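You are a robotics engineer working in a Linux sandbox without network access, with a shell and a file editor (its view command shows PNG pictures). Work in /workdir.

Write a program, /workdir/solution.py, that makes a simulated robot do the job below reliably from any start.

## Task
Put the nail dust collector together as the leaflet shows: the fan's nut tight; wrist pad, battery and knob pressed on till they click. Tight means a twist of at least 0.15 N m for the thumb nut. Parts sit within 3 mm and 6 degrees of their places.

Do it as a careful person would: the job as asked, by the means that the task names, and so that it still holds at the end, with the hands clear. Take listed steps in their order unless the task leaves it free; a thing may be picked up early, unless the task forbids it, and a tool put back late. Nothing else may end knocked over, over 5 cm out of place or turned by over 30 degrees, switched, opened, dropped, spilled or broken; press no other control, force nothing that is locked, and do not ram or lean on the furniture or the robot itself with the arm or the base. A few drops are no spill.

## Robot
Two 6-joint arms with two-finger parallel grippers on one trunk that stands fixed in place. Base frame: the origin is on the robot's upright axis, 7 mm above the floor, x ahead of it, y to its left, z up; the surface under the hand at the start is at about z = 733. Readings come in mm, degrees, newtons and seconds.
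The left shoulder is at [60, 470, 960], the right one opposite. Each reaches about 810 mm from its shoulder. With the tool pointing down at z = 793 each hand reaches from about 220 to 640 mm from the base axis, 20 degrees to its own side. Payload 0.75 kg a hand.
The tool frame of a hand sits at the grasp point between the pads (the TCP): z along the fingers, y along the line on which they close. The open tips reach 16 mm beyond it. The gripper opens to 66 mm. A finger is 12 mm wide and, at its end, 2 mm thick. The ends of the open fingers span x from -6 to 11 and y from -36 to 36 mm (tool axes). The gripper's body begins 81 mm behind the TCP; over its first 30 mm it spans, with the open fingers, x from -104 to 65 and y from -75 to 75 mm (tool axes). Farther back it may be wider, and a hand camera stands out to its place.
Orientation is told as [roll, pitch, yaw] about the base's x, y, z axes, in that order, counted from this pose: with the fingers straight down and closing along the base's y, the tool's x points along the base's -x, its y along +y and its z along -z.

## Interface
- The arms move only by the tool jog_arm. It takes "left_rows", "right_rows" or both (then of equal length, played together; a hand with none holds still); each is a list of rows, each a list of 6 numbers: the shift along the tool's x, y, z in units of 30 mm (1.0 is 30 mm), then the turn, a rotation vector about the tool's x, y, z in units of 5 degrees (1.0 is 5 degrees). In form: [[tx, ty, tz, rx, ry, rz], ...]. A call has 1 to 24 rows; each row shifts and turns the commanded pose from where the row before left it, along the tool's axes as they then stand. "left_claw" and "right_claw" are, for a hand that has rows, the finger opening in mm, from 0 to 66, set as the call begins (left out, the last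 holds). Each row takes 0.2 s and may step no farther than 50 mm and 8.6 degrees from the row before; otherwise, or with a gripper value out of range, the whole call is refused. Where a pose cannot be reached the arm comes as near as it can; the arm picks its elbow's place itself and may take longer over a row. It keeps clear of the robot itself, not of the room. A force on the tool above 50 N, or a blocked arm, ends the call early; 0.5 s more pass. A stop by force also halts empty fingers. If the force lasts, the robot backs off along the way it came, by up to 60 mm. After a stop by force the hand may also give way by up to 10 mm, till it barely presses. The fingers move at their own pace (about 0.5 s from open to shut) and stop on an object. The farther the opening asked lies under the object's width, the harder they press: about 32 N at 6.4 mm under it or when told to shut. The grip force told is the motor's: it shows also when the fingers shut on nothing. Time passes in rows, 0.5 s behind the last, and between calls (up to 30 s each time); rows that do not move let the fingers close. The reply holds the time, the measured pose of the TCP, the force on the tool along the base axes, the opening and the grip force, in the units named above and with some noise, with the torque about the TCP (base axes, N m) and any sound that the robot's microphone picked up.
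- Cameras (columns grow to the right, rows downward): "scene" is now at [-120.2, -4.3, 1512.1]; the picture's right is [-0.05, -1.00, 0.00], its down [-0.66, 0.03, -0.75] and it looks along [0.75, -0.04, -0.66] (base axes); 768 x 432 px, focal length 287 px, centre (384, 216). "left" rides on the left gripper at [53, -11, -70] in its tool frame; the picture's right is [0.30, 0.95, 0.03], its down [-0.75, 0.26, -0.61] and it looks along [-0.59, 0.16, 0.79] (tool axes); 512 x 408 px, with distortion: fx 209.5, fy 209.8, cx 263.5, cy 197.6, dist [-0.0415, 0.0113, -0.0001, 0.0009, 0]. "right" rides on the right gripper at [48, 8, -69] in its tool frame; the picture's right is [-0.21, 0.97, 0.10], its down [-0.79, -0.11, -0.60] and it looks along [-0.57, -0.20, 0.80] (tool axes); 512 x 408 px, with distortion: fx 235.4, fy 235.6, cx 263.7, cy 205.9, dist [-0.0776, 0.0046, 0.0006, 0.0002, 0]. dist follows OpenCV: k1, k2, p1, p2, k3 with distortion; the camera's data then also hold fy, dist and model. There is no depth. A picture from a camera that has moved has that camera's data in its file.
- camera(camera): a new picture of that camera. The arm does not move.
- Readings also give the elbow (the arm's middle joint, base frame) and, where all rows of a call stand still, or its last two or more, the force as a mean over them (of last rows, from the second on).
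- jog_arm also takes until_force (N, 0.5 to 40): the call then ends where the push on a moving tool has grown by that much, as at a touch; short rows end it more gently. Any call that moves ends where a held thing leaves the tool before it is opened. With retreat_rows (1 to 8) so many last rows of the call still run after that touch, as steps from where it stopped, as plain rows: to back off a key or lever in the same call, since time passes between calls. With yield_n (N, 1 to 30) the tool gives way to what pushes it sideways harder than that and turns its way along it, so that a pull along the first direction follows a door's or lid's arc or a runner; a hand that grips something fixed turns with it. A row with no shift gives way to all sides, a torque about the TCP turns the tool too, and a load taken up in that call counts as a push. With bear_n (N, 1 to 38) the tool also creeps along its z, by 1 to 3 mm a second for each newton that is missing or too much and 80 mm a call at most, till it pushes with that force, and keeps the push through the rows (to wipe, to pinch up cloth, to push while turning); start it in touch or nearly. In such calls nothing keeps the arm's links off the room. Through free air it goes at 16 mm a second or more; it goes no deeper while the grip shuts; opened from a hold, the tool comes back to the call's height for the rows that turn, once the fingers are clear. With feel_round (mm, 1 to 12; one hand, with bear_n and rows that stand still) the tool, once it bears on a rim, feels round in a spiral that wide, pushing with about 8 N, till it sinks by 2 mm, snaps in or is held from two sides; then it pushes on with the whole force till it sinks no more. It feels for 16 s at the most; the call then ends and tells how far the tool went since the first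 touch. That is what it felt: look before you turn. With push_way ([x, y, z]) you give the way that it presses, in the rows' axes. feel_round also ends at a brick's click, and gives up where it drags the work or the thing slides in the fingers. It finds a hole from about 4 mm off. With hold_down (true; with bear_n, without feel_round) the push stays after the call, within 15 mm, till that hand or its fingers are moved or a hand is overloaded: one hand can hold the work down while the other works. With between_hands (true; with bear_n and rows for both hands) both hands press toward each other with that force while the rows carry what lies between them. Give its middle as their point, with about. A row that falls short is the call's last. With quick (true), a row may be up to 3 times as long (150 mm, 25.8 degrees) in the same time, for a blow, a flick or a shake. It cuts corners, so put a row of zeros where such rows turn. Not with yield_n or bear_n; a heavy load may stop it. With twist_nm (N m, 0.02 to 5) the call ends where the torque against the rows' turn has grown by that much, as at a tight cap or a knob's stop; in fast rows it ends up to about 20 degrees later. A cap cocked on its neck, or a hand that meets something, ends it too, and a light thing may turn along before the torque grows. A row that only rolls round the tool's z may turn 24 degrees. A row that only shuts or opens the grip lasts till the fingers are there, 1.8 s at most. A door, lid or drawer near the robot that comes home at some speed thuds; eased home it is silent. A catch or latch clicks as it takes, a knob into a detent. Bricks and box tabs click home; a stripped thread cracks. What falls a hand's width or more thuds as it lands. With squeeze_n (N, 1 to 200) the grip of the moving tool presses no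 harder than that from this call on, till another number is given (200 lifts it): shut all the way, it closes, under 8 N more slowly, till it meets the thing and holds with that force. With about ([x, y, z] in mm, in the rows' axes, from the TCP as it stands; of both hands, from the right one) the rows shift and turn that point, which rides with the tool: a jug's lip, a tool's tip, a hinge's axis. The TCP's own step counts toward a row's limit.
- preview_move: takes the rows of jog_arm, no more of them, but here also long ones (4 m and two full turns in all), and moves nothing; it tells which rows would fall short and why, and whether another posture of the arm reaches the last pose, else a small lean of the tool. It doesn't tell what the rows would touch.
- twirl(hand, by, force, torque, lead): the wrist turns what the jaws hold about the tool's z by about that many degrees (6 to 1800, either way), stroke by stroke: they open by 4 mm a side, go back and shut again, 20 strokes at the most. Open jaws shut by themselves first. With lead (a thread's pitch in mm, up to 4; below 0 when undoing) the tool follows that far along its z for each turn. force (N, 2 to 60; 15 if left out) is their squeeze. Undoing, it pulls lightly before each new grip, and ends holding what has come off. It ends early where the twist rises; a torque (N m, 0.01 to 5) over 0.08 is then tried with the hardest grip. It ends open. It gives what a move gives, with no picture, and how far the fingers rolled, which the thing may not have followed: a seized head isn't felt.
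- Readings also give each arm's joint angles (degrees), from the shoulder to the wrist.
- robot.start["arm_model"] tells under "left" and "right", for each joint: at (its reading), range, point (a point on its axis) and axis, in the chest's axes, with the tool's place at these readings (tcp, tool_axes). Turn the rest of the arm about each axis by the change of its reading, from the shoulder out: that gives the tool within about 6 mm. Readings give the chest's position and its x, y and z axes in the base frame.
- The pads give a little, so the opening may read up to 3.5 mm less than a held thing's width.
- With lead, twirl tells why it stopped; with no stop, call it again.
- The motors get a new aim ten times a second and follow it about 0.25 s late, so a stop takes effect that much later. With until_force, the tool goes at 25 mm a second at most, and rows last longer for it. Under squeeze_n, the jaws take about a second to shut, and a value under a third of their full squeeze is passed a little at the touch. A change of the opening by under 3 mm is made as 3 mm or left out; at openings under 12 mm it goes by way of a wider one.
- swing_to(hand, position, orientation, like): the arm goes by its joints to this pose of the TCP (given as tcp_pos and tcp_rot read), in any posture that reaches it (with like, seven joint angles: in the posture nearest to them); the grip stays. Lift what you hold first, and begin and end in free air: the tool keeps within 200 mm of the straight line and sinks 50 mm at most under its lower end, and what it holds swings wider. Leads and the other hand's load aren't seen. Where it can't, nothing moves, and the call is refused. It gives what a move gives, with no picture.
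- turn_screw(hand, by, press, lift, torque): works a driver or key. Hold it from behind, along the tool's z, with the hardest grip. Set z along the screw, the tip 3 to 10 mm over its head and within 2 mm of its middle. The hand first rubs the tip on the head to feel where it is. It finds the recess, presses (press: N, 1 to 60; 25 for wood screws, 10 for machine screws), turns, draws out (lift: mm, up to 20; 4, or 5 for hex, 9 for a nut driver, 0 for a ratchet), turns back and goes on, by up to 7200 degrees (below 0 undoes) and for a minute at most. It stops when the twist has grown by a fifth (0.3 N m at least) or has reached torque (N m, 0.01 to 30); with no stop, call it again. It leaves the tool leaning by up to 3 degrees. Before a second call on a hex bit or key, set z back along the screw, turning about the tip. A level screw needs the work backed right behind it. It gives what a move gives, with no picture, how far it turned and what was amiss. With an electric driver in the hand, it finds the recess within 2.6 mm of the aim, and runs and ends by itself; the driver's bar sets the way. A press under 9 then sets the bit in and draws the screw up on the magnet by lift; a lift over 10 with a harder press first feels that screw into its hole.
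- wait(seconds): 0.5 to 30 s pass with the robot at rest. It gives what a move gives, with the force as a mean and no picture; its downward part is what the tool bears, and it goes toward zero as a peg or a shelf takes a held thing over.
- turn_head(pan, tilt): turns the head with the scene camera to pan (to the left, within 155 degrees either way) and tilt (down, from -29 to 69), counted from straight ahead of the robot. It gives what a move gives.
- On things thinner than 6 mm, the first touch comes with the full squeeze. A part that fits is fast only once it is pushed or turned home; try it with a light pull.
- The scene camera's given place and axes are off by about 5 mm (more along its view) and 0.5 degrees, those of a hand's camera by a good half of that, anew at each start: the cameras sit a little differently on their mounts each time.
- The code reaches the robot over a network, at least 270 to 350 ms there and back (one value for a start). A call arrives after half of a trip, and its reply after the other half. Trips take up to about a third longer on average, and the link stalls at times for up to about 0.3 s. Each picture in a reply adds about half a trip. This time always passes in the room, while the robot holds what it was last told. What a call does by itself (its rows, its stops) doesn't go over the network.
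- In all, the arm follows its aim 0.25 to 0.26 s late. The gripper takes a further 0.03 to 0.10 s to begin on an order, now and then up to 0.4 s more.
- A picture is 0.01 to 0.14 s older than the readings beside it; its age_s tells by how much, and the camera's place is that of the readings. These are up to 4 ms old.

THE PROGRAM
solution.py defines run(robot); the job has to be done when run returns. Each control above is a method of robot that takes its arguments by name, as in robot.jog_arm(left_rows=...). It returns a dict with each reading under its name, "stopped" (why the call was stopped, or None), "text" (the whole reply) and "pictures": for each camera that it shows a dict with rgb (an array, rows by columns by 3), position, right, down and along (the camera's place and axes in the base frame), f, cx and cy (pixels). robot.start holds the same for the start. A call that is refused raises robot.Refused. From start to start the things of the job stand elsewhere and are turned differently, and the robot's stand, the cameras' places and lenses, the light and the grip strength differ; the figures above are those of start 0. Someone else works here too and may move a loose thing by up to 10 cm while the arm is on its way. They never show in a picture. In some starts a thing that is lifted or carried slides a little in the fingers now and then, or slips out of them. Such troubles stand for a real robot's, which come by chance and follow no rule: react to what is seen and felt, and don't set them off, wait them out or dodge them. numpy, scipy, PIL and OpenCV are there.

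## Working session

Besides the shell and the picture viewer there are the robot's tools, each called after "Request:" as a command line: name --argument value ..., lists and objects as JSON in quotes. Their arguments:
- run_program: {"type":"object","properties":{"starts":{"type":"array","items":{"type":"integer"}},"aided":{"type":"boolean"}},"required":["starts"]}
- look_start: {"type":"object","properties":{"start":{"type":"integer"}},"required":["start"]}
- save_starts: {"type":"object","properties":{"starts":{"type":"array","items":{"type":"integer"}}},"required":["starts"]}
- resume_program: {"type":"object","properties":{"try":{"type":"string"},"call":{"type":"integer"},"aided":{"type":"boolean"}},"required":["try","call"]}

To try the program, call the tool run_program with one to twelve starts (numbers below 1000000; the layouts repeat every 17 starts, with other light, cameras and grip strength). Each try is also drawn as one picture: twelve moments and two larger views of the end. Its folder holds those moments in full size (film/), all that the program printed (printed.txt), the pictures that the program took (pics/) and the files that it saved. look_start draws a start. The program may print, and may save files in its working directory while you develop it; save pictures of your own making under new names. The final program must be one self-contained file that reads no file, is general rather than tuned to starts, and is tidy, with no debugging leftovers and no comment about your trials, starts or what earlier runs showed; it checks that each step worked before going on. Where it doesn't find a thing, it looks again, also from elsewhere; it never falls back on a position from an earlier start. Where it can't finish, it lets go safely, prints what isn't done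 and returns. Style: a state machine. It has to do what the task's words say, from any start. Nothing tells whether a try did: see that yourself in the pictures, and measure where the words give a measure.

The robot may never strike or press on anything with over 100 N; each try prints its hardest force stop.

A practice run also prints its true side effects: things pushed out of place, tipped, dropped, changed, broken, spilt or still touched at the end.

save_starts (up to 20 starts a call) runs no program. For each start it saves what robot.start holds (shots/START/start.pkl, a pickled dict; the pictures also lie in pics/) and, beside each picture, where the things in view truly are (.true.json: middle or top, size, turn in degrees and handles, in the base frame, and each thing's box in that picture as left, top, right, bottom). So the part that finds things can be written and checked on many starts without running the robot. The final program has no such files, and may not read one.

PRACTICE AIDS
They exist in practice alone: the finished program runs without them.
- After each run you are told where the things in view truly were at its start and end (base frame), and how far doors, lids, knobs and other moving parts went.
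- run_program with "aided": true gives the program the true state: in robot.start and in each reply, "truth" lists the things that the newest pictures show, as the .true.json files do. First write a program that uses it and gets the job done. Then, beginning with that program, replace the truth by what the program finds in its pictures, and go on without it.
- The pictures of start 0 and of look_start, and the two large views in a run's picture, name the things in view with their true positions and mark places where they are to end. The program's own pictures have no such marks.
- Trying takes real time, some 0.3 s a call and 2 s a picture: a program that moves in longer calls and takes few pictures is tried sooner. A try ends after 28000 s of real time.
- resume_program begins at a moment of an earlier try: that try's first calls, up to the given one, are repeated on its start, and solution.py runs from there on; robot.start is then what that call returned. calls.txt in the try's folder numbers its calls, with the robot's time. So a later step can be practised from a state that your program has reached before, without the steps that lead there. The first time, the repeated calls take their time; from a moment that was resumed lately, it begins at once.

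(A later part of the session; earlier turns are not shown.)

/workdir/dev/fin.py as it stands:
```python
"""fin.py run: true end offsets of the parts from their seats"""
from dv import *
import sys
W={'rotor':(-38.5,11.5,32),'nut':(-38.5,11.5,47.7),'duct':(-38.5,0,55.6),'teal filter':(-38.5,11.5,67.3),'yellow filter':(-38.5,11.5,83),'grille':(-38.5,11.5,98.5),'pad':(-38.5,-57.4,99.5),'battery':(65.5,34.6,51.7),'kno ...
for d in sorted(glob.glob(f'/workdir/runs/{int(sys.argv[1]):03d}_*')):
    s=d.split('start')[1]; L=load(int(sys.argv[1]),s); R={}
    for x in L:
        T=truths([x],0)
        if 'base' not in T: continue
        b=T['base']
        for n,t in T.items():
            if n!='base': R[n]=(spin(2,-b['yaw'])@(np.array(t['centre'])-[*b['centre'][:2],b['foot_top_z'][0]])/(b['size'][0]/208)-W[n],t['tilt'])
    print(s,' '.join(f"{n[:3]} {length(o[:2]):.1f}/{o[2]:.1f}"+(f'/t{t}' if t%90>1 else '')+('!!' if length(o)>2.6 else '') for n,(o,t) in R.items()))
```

Request:
resume_program --try "049_start146" --call 755 --aided true

```text
start 146: the program ran to its end; ended at 1857 s after 2 calls; force stops 1, the hardest at 50 N; side effects: dc battery is still touched; picture: runs/050_start146/film.png
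truly, at the start (base frame, mm): dust collector base middle [500.0, -65.0, 765.0], turned 86.0 degrees; black fan rotor middle [572.0, 149.0, 754.0], turned 71.0 degrees; white fan duct middle [561.0, 340.0, 783.0], turned 131.0 degrees; teal carbon filter middle [468.0, -423.0, 752.0], turned 8.0 degrees; yellow pleated filter middle [387.0, -298.0, 752.0], turned 102.0 degrees; metal grille middle [569.0, -249.0, 752.0], turned 10.0 degrees; thumb nut middle [475.0, 138.0, 751.0], turned -101.0 degrees; pink wrist pad middle [678.0, -404.0, 760.0], turned -68.0 degrees; blue battery pack middle [400.0, 267.0, 756.0], turned -83.0 degrees; black speed knob middle [594.0, -420.0, 753.0], turned -51.0 degrees; duct board middle [517.0, 215.0, 746.0], turned -88.0 degrees; filter board middle [522.0, -336.0, 748.0], turned -78.0 degrees
truly, at the end (base frame, mm): dust collector base middle [490.0, -72.0, 765.0], turned 83.0 degrees; black fan rotor middle [475.0, -109.0, 770.0], turned 45.0 degrees; white fan duct middle [486.0, -111.0, 794.0], turned 83.0 degrees; yellow pleated filter middle [474.0, -110.0, 820.0], turned 83.0 degrees; metal grille middle [475.0, -109.0, 836.0], turned 83.0 degrees; thumb nut middle [474.0, -109.0, 786.0], turned 159.0 degrees; pink wrist pad middle [541.0, -117.0, 837.0], turned 83.0 degrees; blue battery pack middle [463.0, -5.0, 791.0], turned -97.0 degrees; duct board middle [518.0, 217.0, 746.0], turned -88.0 degrees; leaflet middle [801.0, 63.0, 871.0], turned -91.0 degrees; filter board middle [515.0, -337.0, 748.0], turned -79.0 degrees
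time: 1855.6
left_tcp_pos: [301.2, 449.6, 1049.6]
left_tcp_rot: [-0.1, 0.1, 0.3]
left_wrist_force: [-1.1, 1.0, -0.8]
left_moment: [0.02, -0.1, -0.01]
left_grip_width: 66.0
left_finger_force: 0.0
left_joint angles: [4.7, -22.0, 0.0, 114.2, 0.1, 88.0, 4.9]
left_elbow: [2.8, 474.9, 1259.8]
right_tcp_pos: [460.6, -12.9, 841.1]
right_tcp_rot: [0.5, 11.8, -152.4]
right_wrist_force: [-3.2, -3.0, 26.8]
right_moment: [0.21, -0.21, 0.06]
right_grip_width: 0.0
right_finger_force: 24.6
right_joint angles: [50.4, 53.1, 0.0, 47.6, -5.4, 68.6, -155.7]
right_elbow: [236.1, -257.0, 1091.9]
right joints allow a turn about the tool's z of: [330.0, -20.0]
chest position: [-0.4, 0.0, 959.9]
chest axes: [[1.0, 0.0, 0.0003], [0.0, 1.0, -0.0001], [-0.0003, 0.0001, 1.0]]
head pan, tilt: [0.0, 48.1]
heard: snap
stops so far: 1, the hardest at 50 N
{'name': 'dust collector base', 'centre': [490.0, -72.0, 765.0], 'size': [205.0, 156.0, 53.0], 'yaw': 83.0, 'tilt': 0, 'foot_top_z': [739.0, 792.0]}
{'name': 'white fan duct', 'centre': [486.0, -111.0, 794.0], 'size': [120.0, 143.0, 76.0], 'yaw': 83.0, 'tilt': 0, 'foot_top_z': [756.0, 832.0]}
{'name': 'blue battery pack', 'centre': [463.0, -5.0, 791.0], 'size': [38.0, 23.0, 67.0], 'yaw': -97.0, 'tilt': 3, 'foot_top_z': [757.0, 826.0]}
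{'name': 'blue battery pack', 'centre': [463.0, -5.0, 791.0], 'size': [38.0, 23.0, 67.0], 'yaw': -97.0, 'tilt': 3, 'foot_top_z': [757.0, 826.0]}
```

Request:
resume_program --try "049_start146" --call 701 --aided true

```text
start 146: the program ran to its end; ended at 1718 s after 2 calls; force stops 1, the hardest at 50 N; side effects: dc battery is still touched; picture: runs/051_start146/film.png
truly, at the start (base frame, mm): dust collector base middle [500.0, -65.0, 765.0], turned 86.0 degrees; black fan rotor middle [572.0, 149.0, 754.0], turned 71.0 degrees; white fan duct middle [561.0, 340.0, 783.0], turned 131.0 degrees; teal carbon filter middle [468.0, -423.0, 752.0], turned 8.0 degrees; yellow pleated filter middle [387.0, -298.0, 752.0], turned 102.0 degrees; metal grille middle [569.0, -249.0, 752.0], turned 10.0 degrees; thumb nut middle [475.0, 138.0, 751.0], turned -101.0 degrees; pink wrist pad middle [678.0, -404.0, 760.0], turned -68.0 degrees; blue battery pack middle [400.0, 267.0, 756.0], turned -83.0 degrees; black speed knob middle [594.0, -420.0, 753.0], turned -51.0 degrees; duct board middle [517.0, 215.0, 746.0], turned -88.0 degrees; filter board middle [522.0, -336.0, 748.0], turned -78.0 degrees
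truly, at the end (base frame, mm): dust collector base middle [490.0, -72.0, 765.0], turned 83.0 degrees; black fan rotor middle [475.0, -109.0, 770.0], turned 44.0 degrees; white fan duct middle [486.0, -110.0, 794.0], turned 83.0 degrees; yellow pleated filter middle [474.0, -109.0, 820.0], turned 83.0 degrees; metal grille middle [475.0, -109.0, 836.0], turned 83.0 degrees; thumb nut middle [474.0, -108.0, 786.0], turned 159.0 degrees; pink wrist pad middle [541.0, -117.0, 837.0], turned 83.0 degrees; blue battery pack middle [463.0, -5.0, 795.0], turned -97.0 degrees; duct board middle [518.0, 217.0, 746.0], turned -88.0 degrees; leaflet middle [801.0, 63.0, 871.0], turned -91.0 degrees; filter board middle [515.0, -337.0, 748.0], turned -79.0 degrees
time: 1717.5
left_tcp_pos: [301.2, 449.6, 1049.5]
left_tcp_rot: [-0.1, 0.1, 0.3]
left_wrist_force: [-1.2, 1.1, -0.8]
left_moment: [0.02, -0.1, -0.01]
left_grip_width: 66.0
left_finger_force: 0.0
left_joint angles: [4.7, -22.0, 0.0, 114.2, 0.1, 88.0, 4.9]
left_elbow: [2.8, 474.9, 1259.8]
right_tcp_pos: [459.9, -12.8, 844.3]
right_tcp_rot: [0.3, 13.9, -153.0]
right_wrist_force: [5.3, 8.0, 40.8]
right_moment: [0.27, -0.25, 0.08]
right_grip_width: 0.0
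right_finger_force: 23.2
right_joint angles: [50.7, 50.9, 0.0, 51.7, -6.4, 64.9, -154.2]
right_elbow: [231.1, -261.0, 1102.9]
right joints allow a turn about the tool's z of: [330.0, -20.0]
chest position: [-0.5, 0.0, 959.9]
chest axes: [[1.0, 0.0, 0.0005], [0.0, 1.0, -0.0002], [-0.0005, 0.0002, 1.0]]
head pan, tilt: [0.0, 48.1]
stops so far: 1, the hardest at 50 N
{'name': 'dust collector base', 'centre': [490.0, -72.0, 765.0], 'size': [205.0, 156.0, 53.0], 'yaw': 83.0, 'tilt': 0, 'foot_top_z': [739.0, 792.0]}
{'name': 'white fan duct', 'centre': [486.0, -110.0, 794.0], 'size': [120.0, 143.0, 76.0], 'yaw': 83.0, 'tilt': 0, 'foot_top_z': [756.0, 832.0]}
{'name': 'blue battery pack', 'centre': [463.0, -5.0, 795.0], 'size': [38.0, 23.0, 67.0], 'yaw': -97.0, 'tilt': 4, 'foot_top_z': [760.0, 829.0]}
{'name': 'blue battery pack', 'centre': [463.0, -5.0, 795.0], 'size': [38.0, 23.0, 67.0], 'yaw': -97.0, 'tilt': 4, 'foot_top_z': [760.0, 829.0]}
```

Request:
resume_program --try "049_start146" --call 595 --aided true

```text
start 146: the program ran to its end; ended at 1455 s after 2 calls; force stops 0; side effects: dc battery is still touched; picture: runs/052_start146/film.png
truly, at the start (base frame, mm): dust collector base middle [500.0, -65.0, 765.0], turned 86.0 degrees; black fan rotor middle [572.0, 149.0, 754.0], turned 71.0 degrees; white fan duct middle [561.0, 340.0, 783.0], turned 131.0 degrees; teal carbon filter middle [468.0, -423.0, 752.0], turned 8.0 degrees; yellow pleated filter middle [387.0, -298.0, 752.0], turned 102.0 degrees; metal grille middle [569.0, -249.0, 752.0], turned 10.0 degrees; thumb nut middle [475.0, 138.0, 751.0], turned -101.0 degrees; pink wrist pad middle [678.0, -404.0, 760.0], turned -68.0 degrees; blue battery pack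 middle [400.0, 267.0, 756.0], turned -83.0 degrees; black speed knob middle [594.0, -420.0, 753.0], turned -51.0 degrees; duct board middle [517.0, 215.0, 746.0], turned -88.0 degrees; filter board middle [522.0, -336.0, 748.0], turned -78.0 degrees
truly, at the end (base frame, mm): dust collector base middle [490.0, -72.0, 765.0], turned 83.0 degrees; black fan rotor middle [475.0, -108.0, 770.0], turned 44.0 degrees; white fan duct middle [486.0, -110.0, 794.0], turned 83.0 degrees; yellow pleated filter middle [474.0, -109.0, 820.0], turned 83.0 degrees; metal grille middle [475.0, -108.0, 836.0], turned 83.0 degrees; thumb nut middle [474.0, -108.0, 786.0], turned 159.0 degrees; pink wrist pad middle [542.0, -117.0, 837.0], turned 83.0 degrees; blue battery pack middle [463.0, -5.0, 796.0], turned -97.0 degrees; duct board middle [518.0, 217.0, 746.0], turned -88.0 degrees; leaflet middle [801.0, 63.0, 871.0], turned -91.0 degrees; filter board middle [515.0, -337.0, 748.0], turned -79.0 degrees
time: 1454.2
left_tcp_pos: [301.4, 449.5, 1049.5]
left_tcp_rot: [-0.1, 0.1, 0.3]
left_wrist_force: [2.7, 0.2, 0.7]
left_moment: [0.07, -0.15, 0.0]
left_grip_width: 66.0
left_finger_force: 0.0
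left_joint angles: [4.7, -22.0, 0.0, 114.2, 0.1, 88.0, 5.0]
left_elbow: [2.8, 474.9, 1259.8]
right_tcp_pos: [462.1, -11.6, 845.6]
right_tcp_rot: [0.6, 13.6, -153.2]
right_wrist_force: [2.6, 3.4, 35.5]
right_moment: [0.38, -0.34, 0.09]
right_grip_width: 0.0
right_finger_force: 25.5
right_joint angles: [50.7, 51.9, 0.0, 49.4, -6.6, 66.6, -154.1]
right_elbow: [233.1, -259.0, 1097.9]
right joints allow a turn about the tool's z of: [330.0, -20.0]
chest position: [-0.4, 0.1, 959.9]
chest axes: [[1.0, 0.0, 0.0003], [0.0, 1.0, -0.0003], [-0.0003, 0.0003, 1.0]]
head pan, tilt: [0.0, 48.1]
{'name': 'dust collector base', 'centre': [490.0, -72.0, 765.0], 'size': [205.0, 156.0, 53.0], 'yaw': 83.0, 'tilt': 0, 'foot_top_z': [739.0, 792.0]}
{'name': 'white fan duct', 'centre': [486.0, -110.0, 794.0], 'size': [120.0, 143.0, 76.0], 'yaw': 83.0, 'tilt': 0, 'foot_top_z': [756.0, 832.0]}
{'name': 'blue battery pack', 'centre': [463.0, -5.0, 796.0], 'size': [38.0, 23.0, 67.0], 'yaw': -97.0, 'tilt': 5, 'foot_top_z': [761.0, 831.0]}
{'name': 'blue battery pack', 'centre': [463.0, -5.0, 796.0], 'size': [38.0, 23.0, 67.0], 'yaw': -97.0, 'tilt': 5, 'foot_top_z': [760.0, 831.0]}
```

```bash
cd /workdir && cp dev/final_049.py solution.py && cat dev/build.py dev/dv.py; sed -n 1,80p src/e_calibration.py; grep -n "def presser" -A22 src/h_planner.py; grep -n "def seats" -A14 src/h_planner.py; grep -n "battery" src/c_parts.py
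```

```text
import glob,sys,re
src=''.join(open(f).read() for f in sorted(glob.glob('/workdir/src/*.py')))
open('/workdir/dev/sol.py','w').write(src+'\ndef note(*a): pass\ndef keep(*a): pass\n')
if sys.argv[1:]==['final']: open('/workdir/solution.py','w').write(re.sub(r'.*#DEV\n','',src))
elif len(sys.argv)>1: open('/workdir/solution.py','w').write(src+''.join('\n\n'+open('/workdir/dev/'+f).read() for f in sys.argv[1:]))
from sol import *
from tl import *
np.set_printoptions(precision=2,suppress=True,linewidth=170)
def given(c):
    U,_,V=np.linalg.svd(np.c_[c['right'],c['down'],c['along']]); T=shift(*c['position']); T[:3,:3]=U@V; return T
def draw(pic,items,z=2,screens=(),g=.65,reach=2):
    im=cv2.resize(gam(np.clip(pic.rgb,0,255),g),None,fx=z,fy=z,interpolation=cv2.INTER_CUBIC)
    cs,_=cv2.findContours(cv2.resize(pic.covered,None,fx=z,fy=z,interpolation=0),cv2.RETR_LIST,1); cv2.drawContours(im,cs,-1,(0,120,255),1)
    for sh,T in items:
        P,_,off,cl=pic.edges(sh,T,reach,screens)
        for a,o,c in zip(pic.pixels(P),off,cl): cv2.circle(im,tuple((((a+.5)*z-.5)*16).astype(int)),20,(0,230,0) if c>.1 and abs(o)<.8 else (255,0,0),-1,cv2.LINE_AA,4)
    return im
def crop(im,pic,P,z,w):
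    u=(pic.pixels(np.array(P,float))*z).astype(int); im=cv2.copyMakeBorder(im,w,w,w,w,0); u=np.clip(u,0,np.array(im.shape[1::-1])-2*w)
    return im[u[1]:u[1]+2*w,u[0]:u[0]+2*w]
def geofit(build,g,free,views,reaches=(5,4,3,3,2,2,2),sig=2.,pose_sig=(.4,.4,.4,.5,.5,3)):
    """views: list of [picture,pose,screens]; fits geometry g and a small pose change per view"""
    g=dict(g); g0=dict(g); n=len(free); P0=[v[1] for v in views]
    for reach in reaches:
        sh=build(**g); ds=[build(**{**g,k:g[k]+.01}) for k in free]; N=n+6*len(views); H=np.zeros((N,N)); b=np.zeros(N); st=[]
        for i,(pic,T,scr) in enumerate(views):
            P,S,off,cl=pic.edges(sh,T,reach,scr); I=list(range(n))+list(range(n+6*i,n+6*i+6))
            W=1/np.square(pose_sig); H[I[n:],I[n:]]+=W; b[I[n:]]-=W*between(P0[i],T)
            if len(P)<5: continue
            cols=[]
            for d in ds:
                Q=d.seen_from(T,pic.eye)[0]; D=Q[None]-P[:,None]; j=length(D).argmin(1); D=D[np.arange(len(P)),j]; D[length(D)>.1]=0; cols.append((D*S).sum(1)/.01)
            J=np.c_[np.array(cols).T,S@T[:3,:3],np.radians(np.cross(P-T[:3,3],S))@T[:3,:3]]; w=cl/(1+(off/(.35*reach))**2)**2
            H[np.ix_(I,I)]+=J.T@(J*w[:,None]); b[I]+=J.T@(w*off); st.append(np.mean((abs(off)<.8)&(cl>.1)))
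        for j,k in enumerate(free): H[j,j]+=1/sig**2; b[j]-=(g[k]-g0[k])/sig**2
        x=np.linalg.solve(H,b)
        for j,k in enumerate(free): g[k]+=x[j]
        for i,v in enumerate(views): v[1]=v[1]@nudge(x[n+6*i:n+6*i+6])
    print(np.array(st),', '.join(f'{k}={v:.1f}' for k,v in g.items())); return g
import io,zlib,sol
class Dummy:
    class Refused(Exception): pass
def states(n,s): return pickle.load(open(f'/workdir/runs/{n:03d}_start{s}/states.pkl','rb'))
def job_at(n,s,call,state=None):
    S=states(n,s); key=[k for k in S if k[0]<=call and state in(None,k[1])][-1]
    class U(pickle.Unpickler):
        def persistent_load(s,i): return Dummy() if i=='robot' else None if i=='rgb' else getattr(sol,i)
    return U(io.BytesIO(zlib.decompress(S[key]))).load()[0]
def picture_at(L,i,job):
    side=L[i][1]['camera']; S=L[i][2]['pictures'][side]
    if side=='scene': return Picture(S,job.calibration.to_work(shot_pose(S)))
    o=[x[2] for x in L[:i] if 'left_tcp_pos' in x[2]][-1]
    return job.calibration.picture(side,backward(side,read_pose(o[side+'_tcp_pos'],o[side+'_tcp_rot'])),S,o[side+'_grip_width'])
KEY={'base':'base','rotor':'rotor','duct':'duct','teal':'teal filter','yellow':'yellow filter','grille':'grille','nut':'nut','pad':'pad','battery':'battery','knob':'knob'}
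def truths(L,i):
    out={}
    for x in L[:i+1]:
        for t in x[2].get('truth',[]):
            out.update({KEY[k]:t for k in KEY if k in t['name'].split() and 'board' not in t['name'] and 'towel' not in t['name'] and 'shirt' not in t['name']})
    return out
def at(n,s,i,st=None):
    L=load(n,s); J=job_at(n,s,i,st); J.bench.shapes.update(SHAPES); b=J.bench
    for x in b.shapes.values(): x.play=.4
    if not hasattr(b,'checked'): b.checked=list(b.fitted); J.scene_errors=[]
    if L[i][1]['camera']!='scene': J.arm=[a for a in J.arms if a.side==L[i][1]['camera']][0]
    o=[x[2] for x in L[:i] if 'left_tcp_pos' in x[2]][-1]; J.arm.read(o); J.pictures=[picture_at(L,i,J)]
    if st=='check': b.fitted+=[J.name]*(J.name not in b.fitted); b.checked=[x for x in b.checked if x!=J.name]
    return J
def draw2(pic,sh,T,scr=(),z=3):
    im=cv2.resize(gam(np.clip(pic.rgb,0,255),.8),None,fx=z,fy=z,interpolation=cv2.INTER_CUBIC)
    P,S,off,cl=pic.edges(sh,T,2,scr); U=pic.pixels(P)
    for a,s,o,c in zip(U,S,off,cl): cv2.circle(im,tuple((((a+.5)*z-.5)*16).astype(int)),30,(0,0,255) if c<=.1 else (0,230,0) if abs(o)<max(.8,sh.play*length(s)) else (255,0,0),-1,cv2.LINE_AA,4)
    lo=np.maximum(U.min(0)-15,0)*z; hi=(U.max(0)+15)*z; w=(hi-lo).max(); im=cv2.copyMakeBorder(im,0,2000,0,2000,0)
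    return im[int(lo[1]):int(lo[1]+w),int(lo[0]):int(lo[0]+w)]


# ---------------------------------------------------------------- the arms' geometry

SHOULDERS = {'left': np.array([60.0, 470.0, 960.1]), 'right': np.array([60.0, -470.0, 960.1])}
UPPER_ARM, ELBOW_OFFSET, FOREARM, HAND = 300.0, 59.55, 300.0, 199.8
JOINT_RANGE = np.array([[-150, -95, 24, -120, 14, -172], [150, 66, 165, 120, 121, 172]])


def spin(axis, angle):
    """The rotation matrix about the x (0), y (1) or z (2) axis."""
    cos, sin = math.cos(math.radians(angle)), math.sin(math.radians(angle))
    return np.array((((1, 0, 0), (0, cos, -sin), (0, sin, cos)), ((cos, 0, sin), (0, 1, 0), (-sin, 0, cos)),
                     ((cos, -sin, 0), (sin, cos, 0), (0, 0, 1)))[axis])


def forward(side, joints):
    """The tool's pose in the base frame, as the motors reckon it."""
    axes = spin(2, joints[0]) @ spin(1, joints[1])
    point = SHOULDERS[side] + axes @ (ELBOW_OFFSET, 0, UPPER_ARM)
    axes = axes @ spin(1, joints[2] - 90)
    point = point + axes[:, 0] * FOREARM
    axes = axes @ spin(0, joints[3]) @ spin(1, joints[4]) @ spin(0, joints[5])
    pose = shift(*(point + axes[:, 0] * HAND))
    pose[:3, :3] = axes[:, ::-1] * (-1, 1, 1)
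    return pose


def backward(side, poses):
    """The joint angles for which forward() gives these poses; out of reach, the elbow comes out straight."""
    wrist = poses[..., :3, 3] - poses[..., :3, 2] * HAND - SHOULDERS[side]
    reach, upper = length(wrist), math.hypot(ELBOW_OFFSET, UPPER_ARM)
    rise = 90 - arccos(wrist[..., 2] / reach)
    shoulder = bearing((ELBOW_OFFSET, UPPER_ARM)) - rise - arccos((upper ** 2 + reach ** 2 - FOREARM ** 2) / (2 * upper * reach))
    dip = arccos((FOREARM ** 2 + reach ** 2 - upper ** 2) / (2 * FOREARM * reach)) - rise
    outward = unit(wrist * (1, 1, 0))
    along = outward * np.cos(np.radians(dip))[..., None] - UP * np.sin(np.radians(dip))[..., None]
    across = np.cross(UP, outward)
    hand = np.stack([along, across, np.cross(along, across)], -2) @ poses[..., :3, :3]
    return np.stack([bearing((wrist[..., 0], wrist[..., 1])), shoulder, 90 + dip - shoulder,
                     bearing((-hand[..., 2, 2], hand[..., 1, 2])), arccos(hand[..., 0, 2]),
                     bearing((-hand[..., 0, 0], hand[..., 0, 1]))], -1)


def leeway(joints):
    """How far the joint that is nearest to an end of its working range is from it."""
    return np.minimum(joints - JOINT_RANGE[0], JOINT_RANGE[1] - joints).min(-1)


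def read_pose(position, angles):
    pose = shift(*position)
    pose[:3, :3] = spin(2, angles[2]) @ spin(1, angles[1]) @ spin(0, angles[0]) * (-1, 1, -1)
    return pose


def pose_angles(pose):
    axes = pose[:3, :3] * (-1, 1, -1)
    return [bearing((axes[2, 2], axes[2, 1])), arccos(axes[2, 0]) - 90, bearing(axes[:, 0])]


def shot_pose(shot):
    left, _, right = np.linalg.svd(np.c_[shot['right'], shot['down'], shot['along']])
    pose = shift(*shot['position'])
    pose[:3, :3] = left @ right
    return pose


def finger_hulls(opening):
    """Convex pieces of both fingers, as points in the tool's frame."""
    sections = [np.array([(x, y, z) for x in (x0, x1) for y in (y0, y1)]) for z, x0, x1, y0, y1 in FINGER]
    pieces = [np.vstack(pair) for pair in zip(sections, sections[1:])]
    pieces.append(lattice((0, 10, -55), (22, 44, -31), 100))
    return [(piece + (0, opening / 2, 0)) * (1, side, 1) for piece in pieces for side in (-1, 1)]


def finger_shape(opening):
    shape = Shape()
    for side in (-1, 1):
        corners = (np.array([(-20.3, 5.3, -35), (-1.7, 0.1, TIP), (7.85, 0.1, TIP), (7.85, 2.9, TIP), (15, 19, -20)])
                   + (0, opening / 2, 0)) * (1, side, 1)
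271:    def presser(self, name, point):
272-        """The arm and the tool's pose, as upright as can be, that put the shut fingertips on the point."""
273-        tilts, yaws = lattice((-40, 0), (40, 355), 5).T
274-        touching = PAD_MIDDLE - PAD_HALF * np.clip(tilts / 10, -1, 1)
275-        tools = np.array([shift(*point) @ turn(z=yaw) @ turn(y=180 + tilt) @ shift(-x, 0, -TIP)
276-                          for tilt, yaw, x in zip(tilts, yaws, touching)])
277-        costs = np.array([self.tool_costs(arm, tools, hand_cloud(0), name, rise=30) + (tilts / 20) ** 2 for arm in self.arms])
278-        if not np.isfinite(costs.min()):
279-            raise Setback('no hand reaches it')
280-        arm, tool = np.unravel_index(costs.argmin(), costs.shape)
281-        return self.arms[arm], tools[tool]
282-
283-    def base_too_far(self):
284-        """Whether no hand could turn the nut, or the base could stand much handier."""
285-        base = self.bench.poses['base']
286-        return not self.nut_turners(base, 9) or any(stop.cost < remoteness(base) - 0.5 for stop in self.base_stops())
287-
288-    def viewpoints(self, arm, point, distance, sideways=0.0, slant=0, rolls=range(-150, 151, 30), tilt=0, cant=0):
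289-        """Costs and joint angles, the cheapest first, of poses from which the hand camera has the point in free view."""
290-        aimed = shift(*point) @ turn(z=bearing(point - SHOULDERS[arm.side])) @ turn(x=cant)
291-        tools = np.array([aimed @ turn(y=180 - lean) @ turn(z=roll) @ shift(0.2 * distance - 37, sideways, -distance)
292-                          for lean in range(tilt, 70, 5) for roll in rolls])
293-        joints = arm.solve(tools)
121:    def seats(self, name):
122-        part = PARTS[name]
123-        return [self.bench.poses[part.host] @ part.seat @ turn(z=yaw) for yaw in part.turns]
124-
125-    def seatings(self, name):
126-        """Poses of the part in its guide."""
127-        return [shift(z=PARTS[name].entry * share) @ seat for seat in self.seats(name)[:4] for share in (0, 0.5, 1)]
128-
129-    def seat_stops(self, name):
130-        return [Stop('seat', pose, 0.0) for pose in self.seats(name)]
131-
132-    def stop_costs(self, arm, name, stops, choices, spare=5):
133-        """Costs by stop and grasp."""
134-        costs = self.grasp_costs(arm, name, [stop.pose for stop in stops], choices, spare=spare, play=LEAVING)
135-        for row, stop in zip(costs, stops):
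10:# Places on the base, whose x runs toward the console and whose y toward the battery.
128:def battery_shape():
214:def battery_part():
221:    return Part(battery_shape(), rests, choices, 'base', shift(*WELL, 17.1), HALVES, 23.3, 'click', (19, 11.4))
241:    'battery': battery_part(),
```

```bash
cd /workdir/dev && python fin.py 47 | sed -E 's/^([0-9]+).*(pad [^ ]+).*/&/' | awk '{s=$1; for(i=2;i<=NF;i+=2) if($i=="bat"||$i=="pad"||$i=="kno") s=s" "$i" "$(i+1); print s}'; python fin.py 48 | awk '{s=$1; for(i=2;i<=NF;i+=2) if($i=="bat"||$i=="pad"||$i=="kno") s=s" "$i" "$(i+1); print s}'; for d in ../runs/04[3-8]_*; do echo $d $(grep -c "== press battery" $d/notes.txt) $(grep -c "== press pad" $d/notes.txt) $(grep -c "== press knob" $d/notes.txt); done 2>/dev/null
```

```text
119 pad 1.1/-0.0 bat 0.7/-0.5 kno 0.7/0.0
120 pad 0.9/-0.0 bat 0.6/0.6 kno 0.7/0.0
121 pad 1.2/0.1 bat 1.1/0.5 kno 0.6/0.1
122 pad 0.8/0.4 bat 1.9/0.8/t2 kno 1.1/0.2
123 pad 424.4/-83.3!! bat 360.5/-34.5!! kno 301.5/-35.1!!
124 pad 0.6/0.4 bat 1.4/0.8 kno 0.9/0.2
125 pad 0.4/0.3 bat 1.6/0.3 kno 0.6/-0.3
126 pad 0.2/-0.2 bat 1.5/1.1/t2 kno 0.7/0.5
127 pad 1.0/0.4 bat 1.7/1.3/t2 kno 0.5/-0.3
128 pad 0.4/0.5 bat 1.0/0.8 kno 0.7/0.3
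129 pad 1.0/-0.1 bat 0.5/0.0 kno 0.8/-0.5
130 pad 0.8/-0.6 bat 0.9/0.3/t2 kno 0.3/-0.3
123 pad 1.4/-0.5 bat 0.3/0.8/t2 kno 0.8/-0.7
131 pad 0.6/0.5 bat 0.1/1.3 kno 0.6/-0.2
132 pad 0.7/0.1 bat 1.0/1.0 kno 1.0/-0.4
133 pad 0.5/0.5 bat 0.7/-0.2 kno 1.0/-0.7
134 pad 0.3/-0.1 bat 0.1/0.6 kno 0.9/-0.0
135 pad 1.0/-0.1 bat 0.7/0.6 kno 1.0/-0.0
136 pad 1.4/-0.0 bat 1.6/0.6/t2 kno 0.3/0.0
137 pad 1.4/-0.0 bat 0.5/1.6/t2 kno 1.0/0.0
138 pad 1.2/0.1 bat 0.3/0.5 kno 0.6/0.1
139 pad 0.7/0.4 bat 0.3/0.8 kno 0.5/0.2
140 pad 0.7/-0.5 bat 1.5/0.8 kno 0.6/-0.7
141 pad 1.1/0.4 bat 2.5/1.8/t2!! kno 0.6/0.2
../runs/043_start102 0 0 0
../runs/043_start103 0 0 0
../runs/043_start104 0 0 0
../runs/043_start105 0 0 0
../runs/044_start107 0 0 0
../runs/044_start108 0 1 0
../runs/044_start109 0 1 0
../runs/044_start110 0 0 0
../runs/044_start111 0 0 0
../runs/044_start112 0 0 1
../runs/044_start113 0 0 0
../runs/044_start114 0 0 0
../runs/044_start115 0 0 0
../runs/044_start116 0 0 0
../runs/044_start117 0 0 0
../runs/044_start118 0 0 1
../runs/045_start103 0 0 0
../runs/045_start104 0 0 0
../runs/045_start107 0 0 1
../runs/045_start109 0 0 0
../runs/045_start111 0 0 0
../runs/045_start112 0 0 0
../runs/045_start115 0 0 0
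../runs/045_start117 0 0 0
../runs/046_start117 0 0 0
../runs/047_start119 0 0 0
../runs/047_start120 0 0 0
../runs/047_start121 0 0 0
../runs/047_start122 0 0 0
../runs/047_start123 0 0 0
../runs/047_start124 0 0 0
../runs/047_start125 0 0 0
../runs/047_start126 0 0 0
../runs/047_start127 1 1 0
../runs/047_start128 0 0 0
../runs/047_start129 0 0 0
../runs/047_start130 1 0 0
../runs/048_start123 0 0 0
../runs/048_start131 0 0 0
../runs/048_start132 0 0 0
../runs/048_start133 0 0 0
../runs/048_start134 0 0 0
../runs/048_start135 0 0 1
../runs/048_start136 0 0 0
../runs/048_start137 0 0 0
../runs/048_start138 0 0 0
../runs/048_start139 0 0 0
../runs/048_start140 0 0 0
../runs/048_start141 0 0 0
```

```bash
cd /workdir && sed -n 80,175p src/e_calibration.py; sed -n 125,135p src/c_parts.py; sed -n 1,60p src/c_parts.py; cat runs/049_start146/pics/629_right.json; grep -n -A24 "== press battery" runs/047_start127/notes.txt runs/047_start130/notes.txt | cut -c1-200; grep -B22 "== press battery" runs/047_start127/notes.txt runs/047_start130/notes.txt | cut -c1-220
```

```text
                   + (0, opening / 2, 0)) * (1, side, 1)
        for ends, count in zip(zip(corners, corners[1:]), (24, 6, 2, 20)):
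            shape.line(*ends[::-side], count, DARK)
    return shape


Sighting = namedtuple('Sighting', 'side joints seen root stay')


class Calibration:
    """Ties both arms to the work frame: the base frame, set down on the table and scaled to the parts' models.

    Each arm's stand, joint zeros and camera mount are fitted to what its camera sees of its own fingers and of
    the collector's base."""
    MIDDLE = (450.0, 0.0)
    ARM_SLACK = np.array([7, 7, 5, .5, .5, .9, .2, .5, .5, 2.5, 2.5, 2.5, 3, 3, 4, .3, .3, .3])

    def __init__(self, start):
        self.mounts = {side: inverse(read_pose(start[side + '_tcp_pos'], start[side + '_tcp_rot']))
                       @ shot_pose(start['pictures'][side]) for side in SHOULDERS}
        self.sightings, self.stays = [], []
        self.adopt(np.zeros(38))

    def adopt(self, values):
        """Takes over the unknowns, each given in units of its own uncertainty."""
        self.values = values
        self.table, self.scale = 735 + 12 * values[0], 1 + 0.03 * values[1]
        errors = dict(zip(SHOULDERS, values[2:38].reshape(2, 18) * self.ARM_SLACK))
        self.stand = {side: shift(*at) @ nudge(errors[side][:6]) @ shift(*-at) for side, at in SHOULDERS.items()}
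        self.zeros = {side: errors[side][6:12] for side in SHOULDERS}
        self.mount = {side: self.mounts[side] @ nudge(errors[side][12:]) for side in SHOULDERS}
        self.bases = [pose @ nudge(step * 20) for pose, step in zip(self.stays, values[38:].reshape(-1, 6))]

    def to_work(self, pose):
        return shift(*self.MIDDLE) @ scaled(inverse(shift(*self.MIDDLE, self.table)) @ pose, 1 / self.scale)

    def tool(self, side, joints):
        return self.to_work(self.stand[side] @ forward(side, joints + self.zeros[side]))

    def camera(self, side, tool):
        return tool @ scaled(self.mount[side], 1 / self.scale)

    def joints(self, side, tools):
        """The joint readings at which the tool is at these poses."""
        poses = shift(*self.MIDDLE, self.table) @ scaled(inverse(shift(*self.MIDDLE)) @ tools, self.scale)
        return backward(side, inverse(self.stand[side]) @ poses) - self.zeros[side]

    def misfit(self, values):
        self.adopt(values)
        parts = [values] + [(base[2, 3] / 0.5, base[2, 0] / 0.003, base[2, 1] / 0.003) for base in self.bases]
        for side, joints, seen, root, stay in self.sightings:
            expected = (inverse(self.mount[side]) if stay is None
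                        else inverse(self.camera(side, self.tool(side, joints))) @ self.bases[stay])
            parts.append(root @ between(seen, expected))
        return np.concatenate(parts)

    def solve(self):
        values = np.r_[self.values, np.zeros(38 + 6 * len(self.stays) - len(self.values))]
        for tolerance in (1e3, 10, 3, 3):
            misfit = self.misfit(values)
            jacobian = np.stack([self.misfit(values + step) - misfit for step in np.eye(len(values)) * 1e-3], 1) / 1e-3
            weighted = jacobian.T / (1 + (misfit / tolerance) ** 2)
            values = values - np.linalg.solve(weighted @ jacobian, weighted @ misfit)
        self.adopt(values)

    def record(self, side, joints, picture, found, stay):
        """Keeps what a picture tells of the fingers or, given the number of one of its stays, of the base."""
        spread = 0.5 * np.linalg.inv(found.information + 1e-4 * np.eye(6)) + np.diag([0.3] * 3 + [0.15] * 3) ** 2
        root = np.linalg.cholesky(np.linalg.inv(spread)).T
        self.sightings.append(Sighting(side, joints, inverse(picture.pose) @ found.pose, root, stay))

    def add_fingers(self, side, shot, opening):
        picture = Picture(shot, self.mount[side])
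        found = fit(finger_shape(opening), np.eye(4), [picture], (3, 3, 4, .6, .6, .6), (20, 14, 10, 7, 4, 3, 2),
                    pivot=picture.pose)
        if found.share > 0.5:
            found = fit(finger_shape(opening), found.pose, [picture], (2, 2, 2, 1, 1, 1), (2,))
            self.record(side, None, picture, found, None)

    def views(self, side):
        return sum(sighting.side == side and sighting.stay is not None for sighting in self.sightings)

    def add_base(self, side, joints, picture, found):
        """A base that is not where the earlier sightings put it has been moved, and gets a pose of its own."""
        if not self.stays or length(between(self.bases[-1], found.pose)[:2]) > (45, 20, 10, 6)[min(self.views(side), 3)]:
            self.stays.append(found.pose)
        self.record(side, joints, picture, found, len(self.stays) - 1)
        self.solve()

    def picture(self, side, joints, shot, opening):
        tool = self.tool(side, joints)
        picture = Picture(shot, self.camera(side, tool))
        for hull in finger_hulls(opening):
            picture.cover(place(tool, hull / self.scale))
        return picture
    return shape


def battery_shape():
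    shape = Shape(Box((-18.2, -10.6, 0.8), (18.2, 10.6, 67.3)), envelopes=(Box((-19, -11.4, 0), (19, 11.4, 68.1)),))
    shape.colour = COBALT
    shape.rounded_box((-19, -11.4, 0), (19, 11.4, 68.1), 2.8, (7, 4, 11), BLUE)
    shape.fine = True  # seen aslant, its sides mirror the table and lose their colour
    shape.rounded_box((-19, -11.4, 0), (19, 11.4, 68.1), 2.8, (13, 8, 19))
    return shape



# ---------------------------------------------------------------- the parts

# Sections of the finger on the tool's +y side: z, least and most x, least and most y beyond the pad.
FINGER = ((16.2, -1.7, 7.9, 0, 2.9), (-20, -15, 15, 3, 19), (-32, -19.5, 18, 4.5, 25), (-64, -22, 19, 5, 36))
PAD_MIDDLE, PAD_HALF, TIP = 3.0, 4.8, 16.2
PINCH = shift(PAD_MIDDLE, 0, TIP - 5)

# Places on the base, whose x runs toward the console and whose y toward the battery.
FAN = (-38.5, 11.5)
WELL = (65.5, 34.6)
PIN = (65.5, -34.7)
BOARD = 5.5  # thickness of the two boards on the table
HEIGHT_DOUBT = 2.5  # how deep a thing may seem to lie in the table or a board


def base_shape():
    shape = Shape(Box((-103, -77.5, 0), (103, 77.5, 16.8)), Box((30.2, -71.8, 0), (99.7, 71.8, 39.9)),
                  Drum(3, 17, 53.5, *FAN), Drum(2.5, 40, 49.5, *PIN))
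    shape.rounded_box((FAN[0] - 51.8, FAN[1] - 51.8, 17.1), (FAN[0] + 51.8, FAN[1] + 51.8, 22.5), 0.1, (22, 22, 2), DARK)
    shape.rectangle((*WELL, 40.4), (20.5, 12.8), (12, 8), DARK)
    shape.circle((*FAN, 21.8), 19.8, 30, LIGHT)
    shape.circle((*FAN, 53.5), 2.9, 8)
    shape.rod((*FAN, 25), (*FAN, 51), 5, ANY, 3.8)
    shape.circle((*PIN, 49.5), 2.8, 8)
    shape.rod((*PIN, 40.4), (*PIN, 49.5), 3, ANY, 2.8)
    shape.rounded_box((29.7, -72.4, 13.3), (100.2, 72.4, 40.4), 3.8, (14, 28, 3), underside=False)
    shape.rounded_box((-104, -78.2, -2), (104, 78.2, 17.1), 3.6, (30, 24, 2), BLUE, underside=False)
    return shape


def rotor_shape():
    shape = Shape(Drum(16.3, 0, 19.2), envelopes=(Drum(44.7, 1, 10),))
    shape.circle((0, 0, 19.2), 16.2, 32)
    shape.circle((0, 0, 19.2), 4, 24, DARK)
    shape.rod((0, 0, 11), (0, 0, 19), 3, ANY, 16.2)
    shape.colour = CHARCOAL
    blade = ((17, 3, 1.2), (32, 4, 1.2), (44.7, 12.3, 1.2), (44.7, 45.9, 10.2), (32, 43.4, 10.4), (17, 45, 10.8))
    for yaw in np.arange(7) * 360 / 7:
        corners = [place(turn(z=yaw + angle), (radius, 0, z)) for radius, angle, z in blade]
        for start, end, count in zip(corners, corners[1:], (2, 3, 5, 3, 2)):
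            shape.line(start, end, count)
    return shape


def duct_shape():
    shape = Shape(Box((-60.6, -72.1, 0), (-53, 72.1, 77.2)), Box((53, -72.1, 0), (60.6, 72.1, 77.2)),
                  Box((-60.6, 64.5, 0), (60.6, 72.1, 77.2)), Box((-60.6, -72.1, 0), (60.6, -41.5, 77.2)),
                  envelopes=(Box((-54, -42, 40), (54, 65, 43.5)),))
    shape.rectangle((0, 0, 77.2), (60.6, 72.1), (26, 30))
    shape.rectangle((0, 0, 0.6), (60.6, 72.1), (14, 16))
    for x, y in itertools.product((-60.6, 60.6), (-72.1, 72.1)):
        shape.line((x, y, 0), (x, y, 77.2), 10)
    shape.rectangle((0, -57.4, 77.2), (30.6, 4.9), (18, 5), DARK)
    shape.rectangle((0, FAN[1], 77.2), (52.5, 52.5), (22, 22), DARK)
    shape.fine = True
    for bar, gap, side in itertools.product(np.arange(-3, 4) * 14.44, np.array([-1.5, -0.5, 0.5, 1.5]) * 14.44, (-1, 1)):
        shape.add([(bar + 1.3 * side, FAN[1] + gap, 44)], (0, side, 0), LIGHT)
        shape.add([(gap, FAN[1] + bar + 1.3 * side, 44)], (-side, 0, 0), LIGHT)
{"position": [382.5, -7.2, 1001.5], "right": [0.4237, 0.8352, 0.3506], "down": [0.4966, -0.5379, 0.6813], "along": [0.7576, -0.1145, -0.6426], "f": 190.7, "cx": 254.7, "cy": 214.8, "fy": 190.9, "dist": [-0.0685, 0.0144, -0.0011, 0.0019, 0], "model": "radial", "age_s": 0.032}runs/047_start127/notes.txt:660:547 == press battery right
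runs/047_start127/notes.txt-661-550   moved 111111 [ 1.9  0.2  1.7  0.2 -0.4 -0.1]
runs/047_start127/notes.txt-662-551   moved 000101 [ 0.3  1.2 -0.3  0.6  0.2 -1.3]
runs/047_start127/notes.txt-663-551 settled 2 [ 0.3  1.2 -0.3  0.6  0.2 -1.3]
runs/047_start127/notes.txt-664-553   push 6 [ 2.4  2.  10.1] [0. 0. 0.] False
runs/047_start127/notes.txt-665-554   push 11 [ 3.9  2.9 18.8] [ 0.2 -0.  -0. ] False
runs/047_start127/notes.txt-666-555   push 16 [ 5.   3.6 22.2] [ 0.4 -0.2 -0.1] False
runs/047_start127/notes.txt-667-556   push 21 [ 6.3  4.4 18.5] [ 0.4 -1.5 -1. ] False
runs/047_start127/notes.txt-668-557   push 26 [ 4.5  2.5 21. ] [ 0.  -1.5 -2.7] False
runs/047_start127/notes.txt-669-558   push 31 [ 3.8  2.8 25.1] [ 0.7 -1.6 -4.2] True
runs/047_start127/notes.txt-670-560 == choose battery right
runs/047_start127/notes.txt-671-563 follow [0.72, 0.71, 0.29, 0.37] [ 2.9 -0.3 -0.   0.   0.   0.2]
runs/047_start127/notes.txt-672-563 == check battery right
runs/047_start127/notes.txt-673-565 track base 0.76 0.76 268 all 0.76 268 [ 0.4  0.1 -0.1  0.  -0.  -0. ]
runs/047_start127/notes.txt-674-565   host base 0.90 114 [-0.1 -0.1  0.   0.  -0.   0.1]
runs/047_start127/notes.txt-675-565 check 0.85 96 [ 0.3  0.   1.9 -1.7  0.5 -0.9] ('TRUE', array([66.3, 36.1, 53. ]), -180.0, 3)
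runs/047_start127/notes.txt-676-565 == calibrate_overview battery right
runs/047_start127/notes.txt-677-567 scene 0.73 [-7.2  3.8] 0.14
runs/047_start127/notes.txt-678-567 == choose battery right
runs/047_start127/notes.txt-679-568 follow [0.7, 0.71, 0.32, 0.28] [ 2.6 -0.3 -0.   0.   0.   0.2]
runs/047_start127/notes.txt-680-568 == find knob right
runs/047_start127/notes.txt-681-570 bore -0.03
runs/047_start127/notes.txt-682-570 recognise knob 1.00 44 44 [ 702.6 -480.7    1.5   -0.    -0.     0. ] moved 8.01 False
runs/047_start127/notes.txt-683-572 reconsider 1.00 False
runs/047_start127/notes.txt-684-572 track knob 1.00 1.00 50 all 1.00 94 [ 0.2 -0.  -0.7  0.   0.   0. ]
--
runs/047_start130/notes.txt:547:450 == press battery right
runs/047_start130/notes.txt-548-453   moved 111111 [ 2.1  0.3  0.9  0.1  0.1 -0.1]
runs/047_start130/notes.txt-549-454   moved 000101 [-0.3  0.8 -0.7  0.4  0.5 -0.8]
runs/047_start130/notes.txt-550-454 settled 2 [-0.3  0.8 -0.7  0.4  0.5 -0.8]
runs/047_start130/notes.txt-551-456   push 6 [ 3.1  2.6 11.9] [ 0.1 -0.1  0. ] False
runs/047_start130/notes.txt-552-457   push 11 [ 2.3  2.8 17.7] [ 0.5  0.  -0.2] False
runs/047_start130/notes.txt-553-458   push 16 [ 3.5  2.7 21.7] [ 0.7 -1.6 -0.6] False
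runs/047_start130/notes.txt-554-459   push 21 [ 0.1 -0.9 20.9] [ 0.5 -2.1 -0.6] False
runs/047_start130/notes.txt-555-460   push 26 [-0.9 -3.  25.5] [ 0.3 -2.6 -0.7] False
runs/047_start130/notes.txt-556-461   push 31 [ 3.3  1.  24.6] [ 0.4 -3.9 -4.6] True
runs/047_start130/notes.txt-557-463 == choose battery right
runs/047_start130/notes.txt-558-466 follow [0.83, 0.83, 0.43, 0.53] [ 1.7 -0.3  0.  -0.   0.  -0.6]
runs/047_start130/notes.txt-559-466 == check battery right
runs/047_start130/notes.txt-560-468 track base 0.68 0.74 259 all 0.73 260 [ 1.4 -0.5 -0.   0.   0.   0. ]
runs/047_start130/notes.txt-561-468   host base 0.87 105 [-1.7  0.3  0.   0.  -0.  -0.2]
runs/047_start130/notes.txt-562-468 check 0.83 96 [-0.9 -1.9  2.3  0.  -0.  -2.7] ('TRUE', array([66.6, 35.1, 52. ]), -180.0, 3)
runs/047_start130/notes.txt-563-468 == calibrate_overview battery right
runs/047_start130/notes.txt-564-470 scene 0.83 [ 6.7 -4.8] -0.49
runs/047_start130/notes.txt-565-470 == choose battery right
runs/047_start130/notes.txt-566-471 follow [0.82, 0.82, 0.45, 0.33] [ 1.9 -0.   0.  -0.   0.  -0.5]
runs/047_start130/notes.txt-567-471 == find knob right
runs/047_start130/notes.txt-568-473 bore -0.02
runs/047_start130/notes.txt-569-473 recognise knob 1.00 44 44 [ 718.  -408.4    1.5    0.    -0.    -0. ] moved 4.96 False
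runs/047_start130/notes.txt-570-475 reconsider 1.00 False
runs/047_start130/notes.txt-571-475 track knob 1.00 1.00 49 all 1.00 93 [-0.1 -0.2 -0.5 -0.   0.   0. ]
runs/047_start127/notes.txt-528   leant [-19.   11.4   0. ] [-0.7 -0.3 -0.4 -0.8  0.8  0.2] [-1.7 -2.1  0.9]
runs/047_start127/notes.txt-529   entered [ -0.9  -0.5  20.9 -10.3  -6.9  -0.1] [ 0.4 -2.7  2. ] ('TRUE', array([69.7, 29.6, 71.4]), -179.0, 13)
runs/047_start127/notes.txt-530   sink [-1.3  0.1 16.  -0.2  0.   0.2] [1.4 3.5 1.9] ('TRUE', array([66.2, 35.1, 67.3]), -180.0, 1)
runs/047_start127/notes.txt-531 hold kept 0.93 0.93 44 [ 0.2  0.   0.2  0.   0.  -0.1] w 21.40
runs/047_start127/notes.txt-531   sunk [-1.1  0.1 16.2 -0.1 -0.   0.1] ('TRUE', array([66.2, 35.1, 67.3]), -180.0, 1)
runs/047_start127/notes.txt-532   sink [-0.7  0.2 11.2  0.3 -0.   0.1] [-2.2 -1.4  5.3] ('TRUE', array([65.2, 35.2, 62.2]), -180.0, 1)
runs/047_start127/notes.txt-533   sink [-0.4  0.1  9.2  0.3 -0.1  0.2] [-5.1 -3.4  8.5] ('TRUE', array([66.2, 35.1, 60.2]), -180.0, 1)
runs/047_start127/notes.txt-534 hold kept 0.91 0.91 38 [-0.  0.  0.  0.  0.  0.] w 21.40
runs/047_start127/notes.txt-535   push 6 [2.7 3.2 7.4] [-0.1 -0.1 -0.2] False
runs/047_start127/notes.txt-536   push 11 [ 2.2  2.6 12.6] [-0.2 -0.1 -0.9] False
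runs/047_start127/notes.txt-537   push 16 [ 1.7  1.6 14.2] [-0.9 -0.5 -2. ] False
runs/047_start127/notes.txt-538   push 21 [ 2.5  2.  19.8] [-0.9 -0.6 -2.2] False
runs/047_start127/notes.txt-539   push 26 [ 1.9  2.3 22.3] [-1.1 -0.5 -2.6] False
runs/047_start127/notes.txt-540   push 31 [ 2.6  3.1 25.2] [-1.2 -0.5 -2.6] False
runs/047_start127/notes.txt-541   push 31 [ 4.6  5.2 26.6] [-1.2 -0.5 -2.7] False
runs/047_start127/notes.txt-542   push 31 [ 3.9  3.8 26.7] [-1.2 -0.5 -2.7] False
runs/047_start127/notes.txt-543   in [-1.8 -0.2  6.4  0.3  0.   0.3] ('TRUE', array([66.3, 36.1, 57.1]), -180.0, 2)
runs/047_start127/notes.txt-545 == check battery right
runs/047_start127/notes.txt-547 track base 0.78 0.78 269 all 0.78 268 [ 0.2  0.6 -0.1  0.  -0.  -0.2]
runs/047_start127/notes.txt-547   host base 0.93 114 [-0.1 -0.1  0.   0.  -0.   0.1]
runs/047_start127/notes.txt-547 check 0.88 100 [ 0.4  0.8  5.3 -0.   0.  -0.4] ('TRUE', array([66.3, 36.1, 57.1]), -180.0, 2)
runs/047_start127/notes.txt-547 == fasten battery right
runs/047_start127/notes.txt:547 == press battery right
--
runs/047_start130/notes.txt-431 settled 1 [ 0.6 -0.  -1.2  0.1 -0.2  0.2]
runs/047_start130/notes.txt-432   leant [-19.   11.4   0. ] [-0.5  0.1 -0.1  0.8 -0.7  0. ] [-2.4 -1.8  0.2]
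runs/047_start130/notes.txt-433   entered [-0.2  0.6 21.3 -8.3 -8.5  0.4] [-2.3  0.2  2.6] ('TRUE', array([62.3, 39. , 73.4]), -179.0, 9)
runs/047_start130/notes.txt-434   sink [-0.4 -0.8 15.4 -0.1 -0.1 -0.2] [-2.9 -4.1  0.4] ('TRUE', array([66.7, 33.1, 67.3]), -180.0, 3)
runs/047_start130/notes.txt-435 hold kept 0.79 0.79 40 [0. 0. 0. 0. 0. 0.] w 21.40
runs/047_start130/notes.txt-435   sunk [-0.4 -0.9 15.5 -0.1 -0.1 -0.1] ('TRUE', array([66.7, 33.1, 67.3]), -180.0, 3)
runs/047_start130/notes.txt-436   sink [-0.1 -0.7 13.  -0.2  0.2 -0.1] [-0.5 -1.3  6.1] ('TRUE', array([67.6, 34.2, 65.3]), -180.0, 3)
runs/047_start130/notes.txt-437 hold kept 0.90 0.90 39 [-0.1 -0.   0.1  0.   0.   0. ] w 21.40
runs/047_start130/notes.txt-438   push 6 [1.4 1.9 7.7] [ 0.  -0.2 -0.7] False
runs/047_start130/notes.txt-439   push 11 [5.5 4.9 5.6] [ 0.  -0.5 -5. ] False
runs/047_start130/notes.txt-440   push 16 [ 4.1  2.9 16.6] [-0.1 -0.6 -6.2] False
runs/047_start130/notes.txt-441   push 21 [ 0.   0.2 19.7] [-0.2 -0.6 -6.9] False
runs/047_start130/notes.txt-442   push 26 [ 1.9  1.9 23.6] [-0.2 -0.7 -7.1] False
runs/047_start130/notes.txt-443   push 31 [ 2.5  1.3 27.9] [ 0.1 -0.7 -8.1] False
runs/047_start130/notes.txt-444   push 31 [ 4.7  3.3 35. ] [ 0.1 -0.7 -8.2] False
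runs/047_start130/notes.txt-445   push 31 [ 4.7  4.1 33.3] [ 0.1 -0.7 -8.2] False
runs/047_start130/notes.txt-446   in [-0.3 -0.4  4.7 -0.5  0.5 -0.1] ('TRUE', array([67.7, 33.2, 57.1]), -180.0, 4)
runs/047_start130/notes.txt-448 == check battery right
runs/047_start130/notes.txt-450 track base 0.71 0.78 263 all 0.75 264 [2.8 0.4 0.  0.  0.  0. ]
runs/047_start130/notes.txt-450   host base 0.93 110 [-2.   0.2  0.   0.  -0.  -0.1]
runs/047_start130/notes.txt-450 check 0.71 100 [-0.7  1.2  6.3 -0.  -0.   1. ] ('TRUE', array([66.7, 33.1, 57.1]), -180.0, 3)
runs/047_start130/notes.txt-450 == fasten battery right
runs/047_start130/notes.txt:450 == press battery right
```

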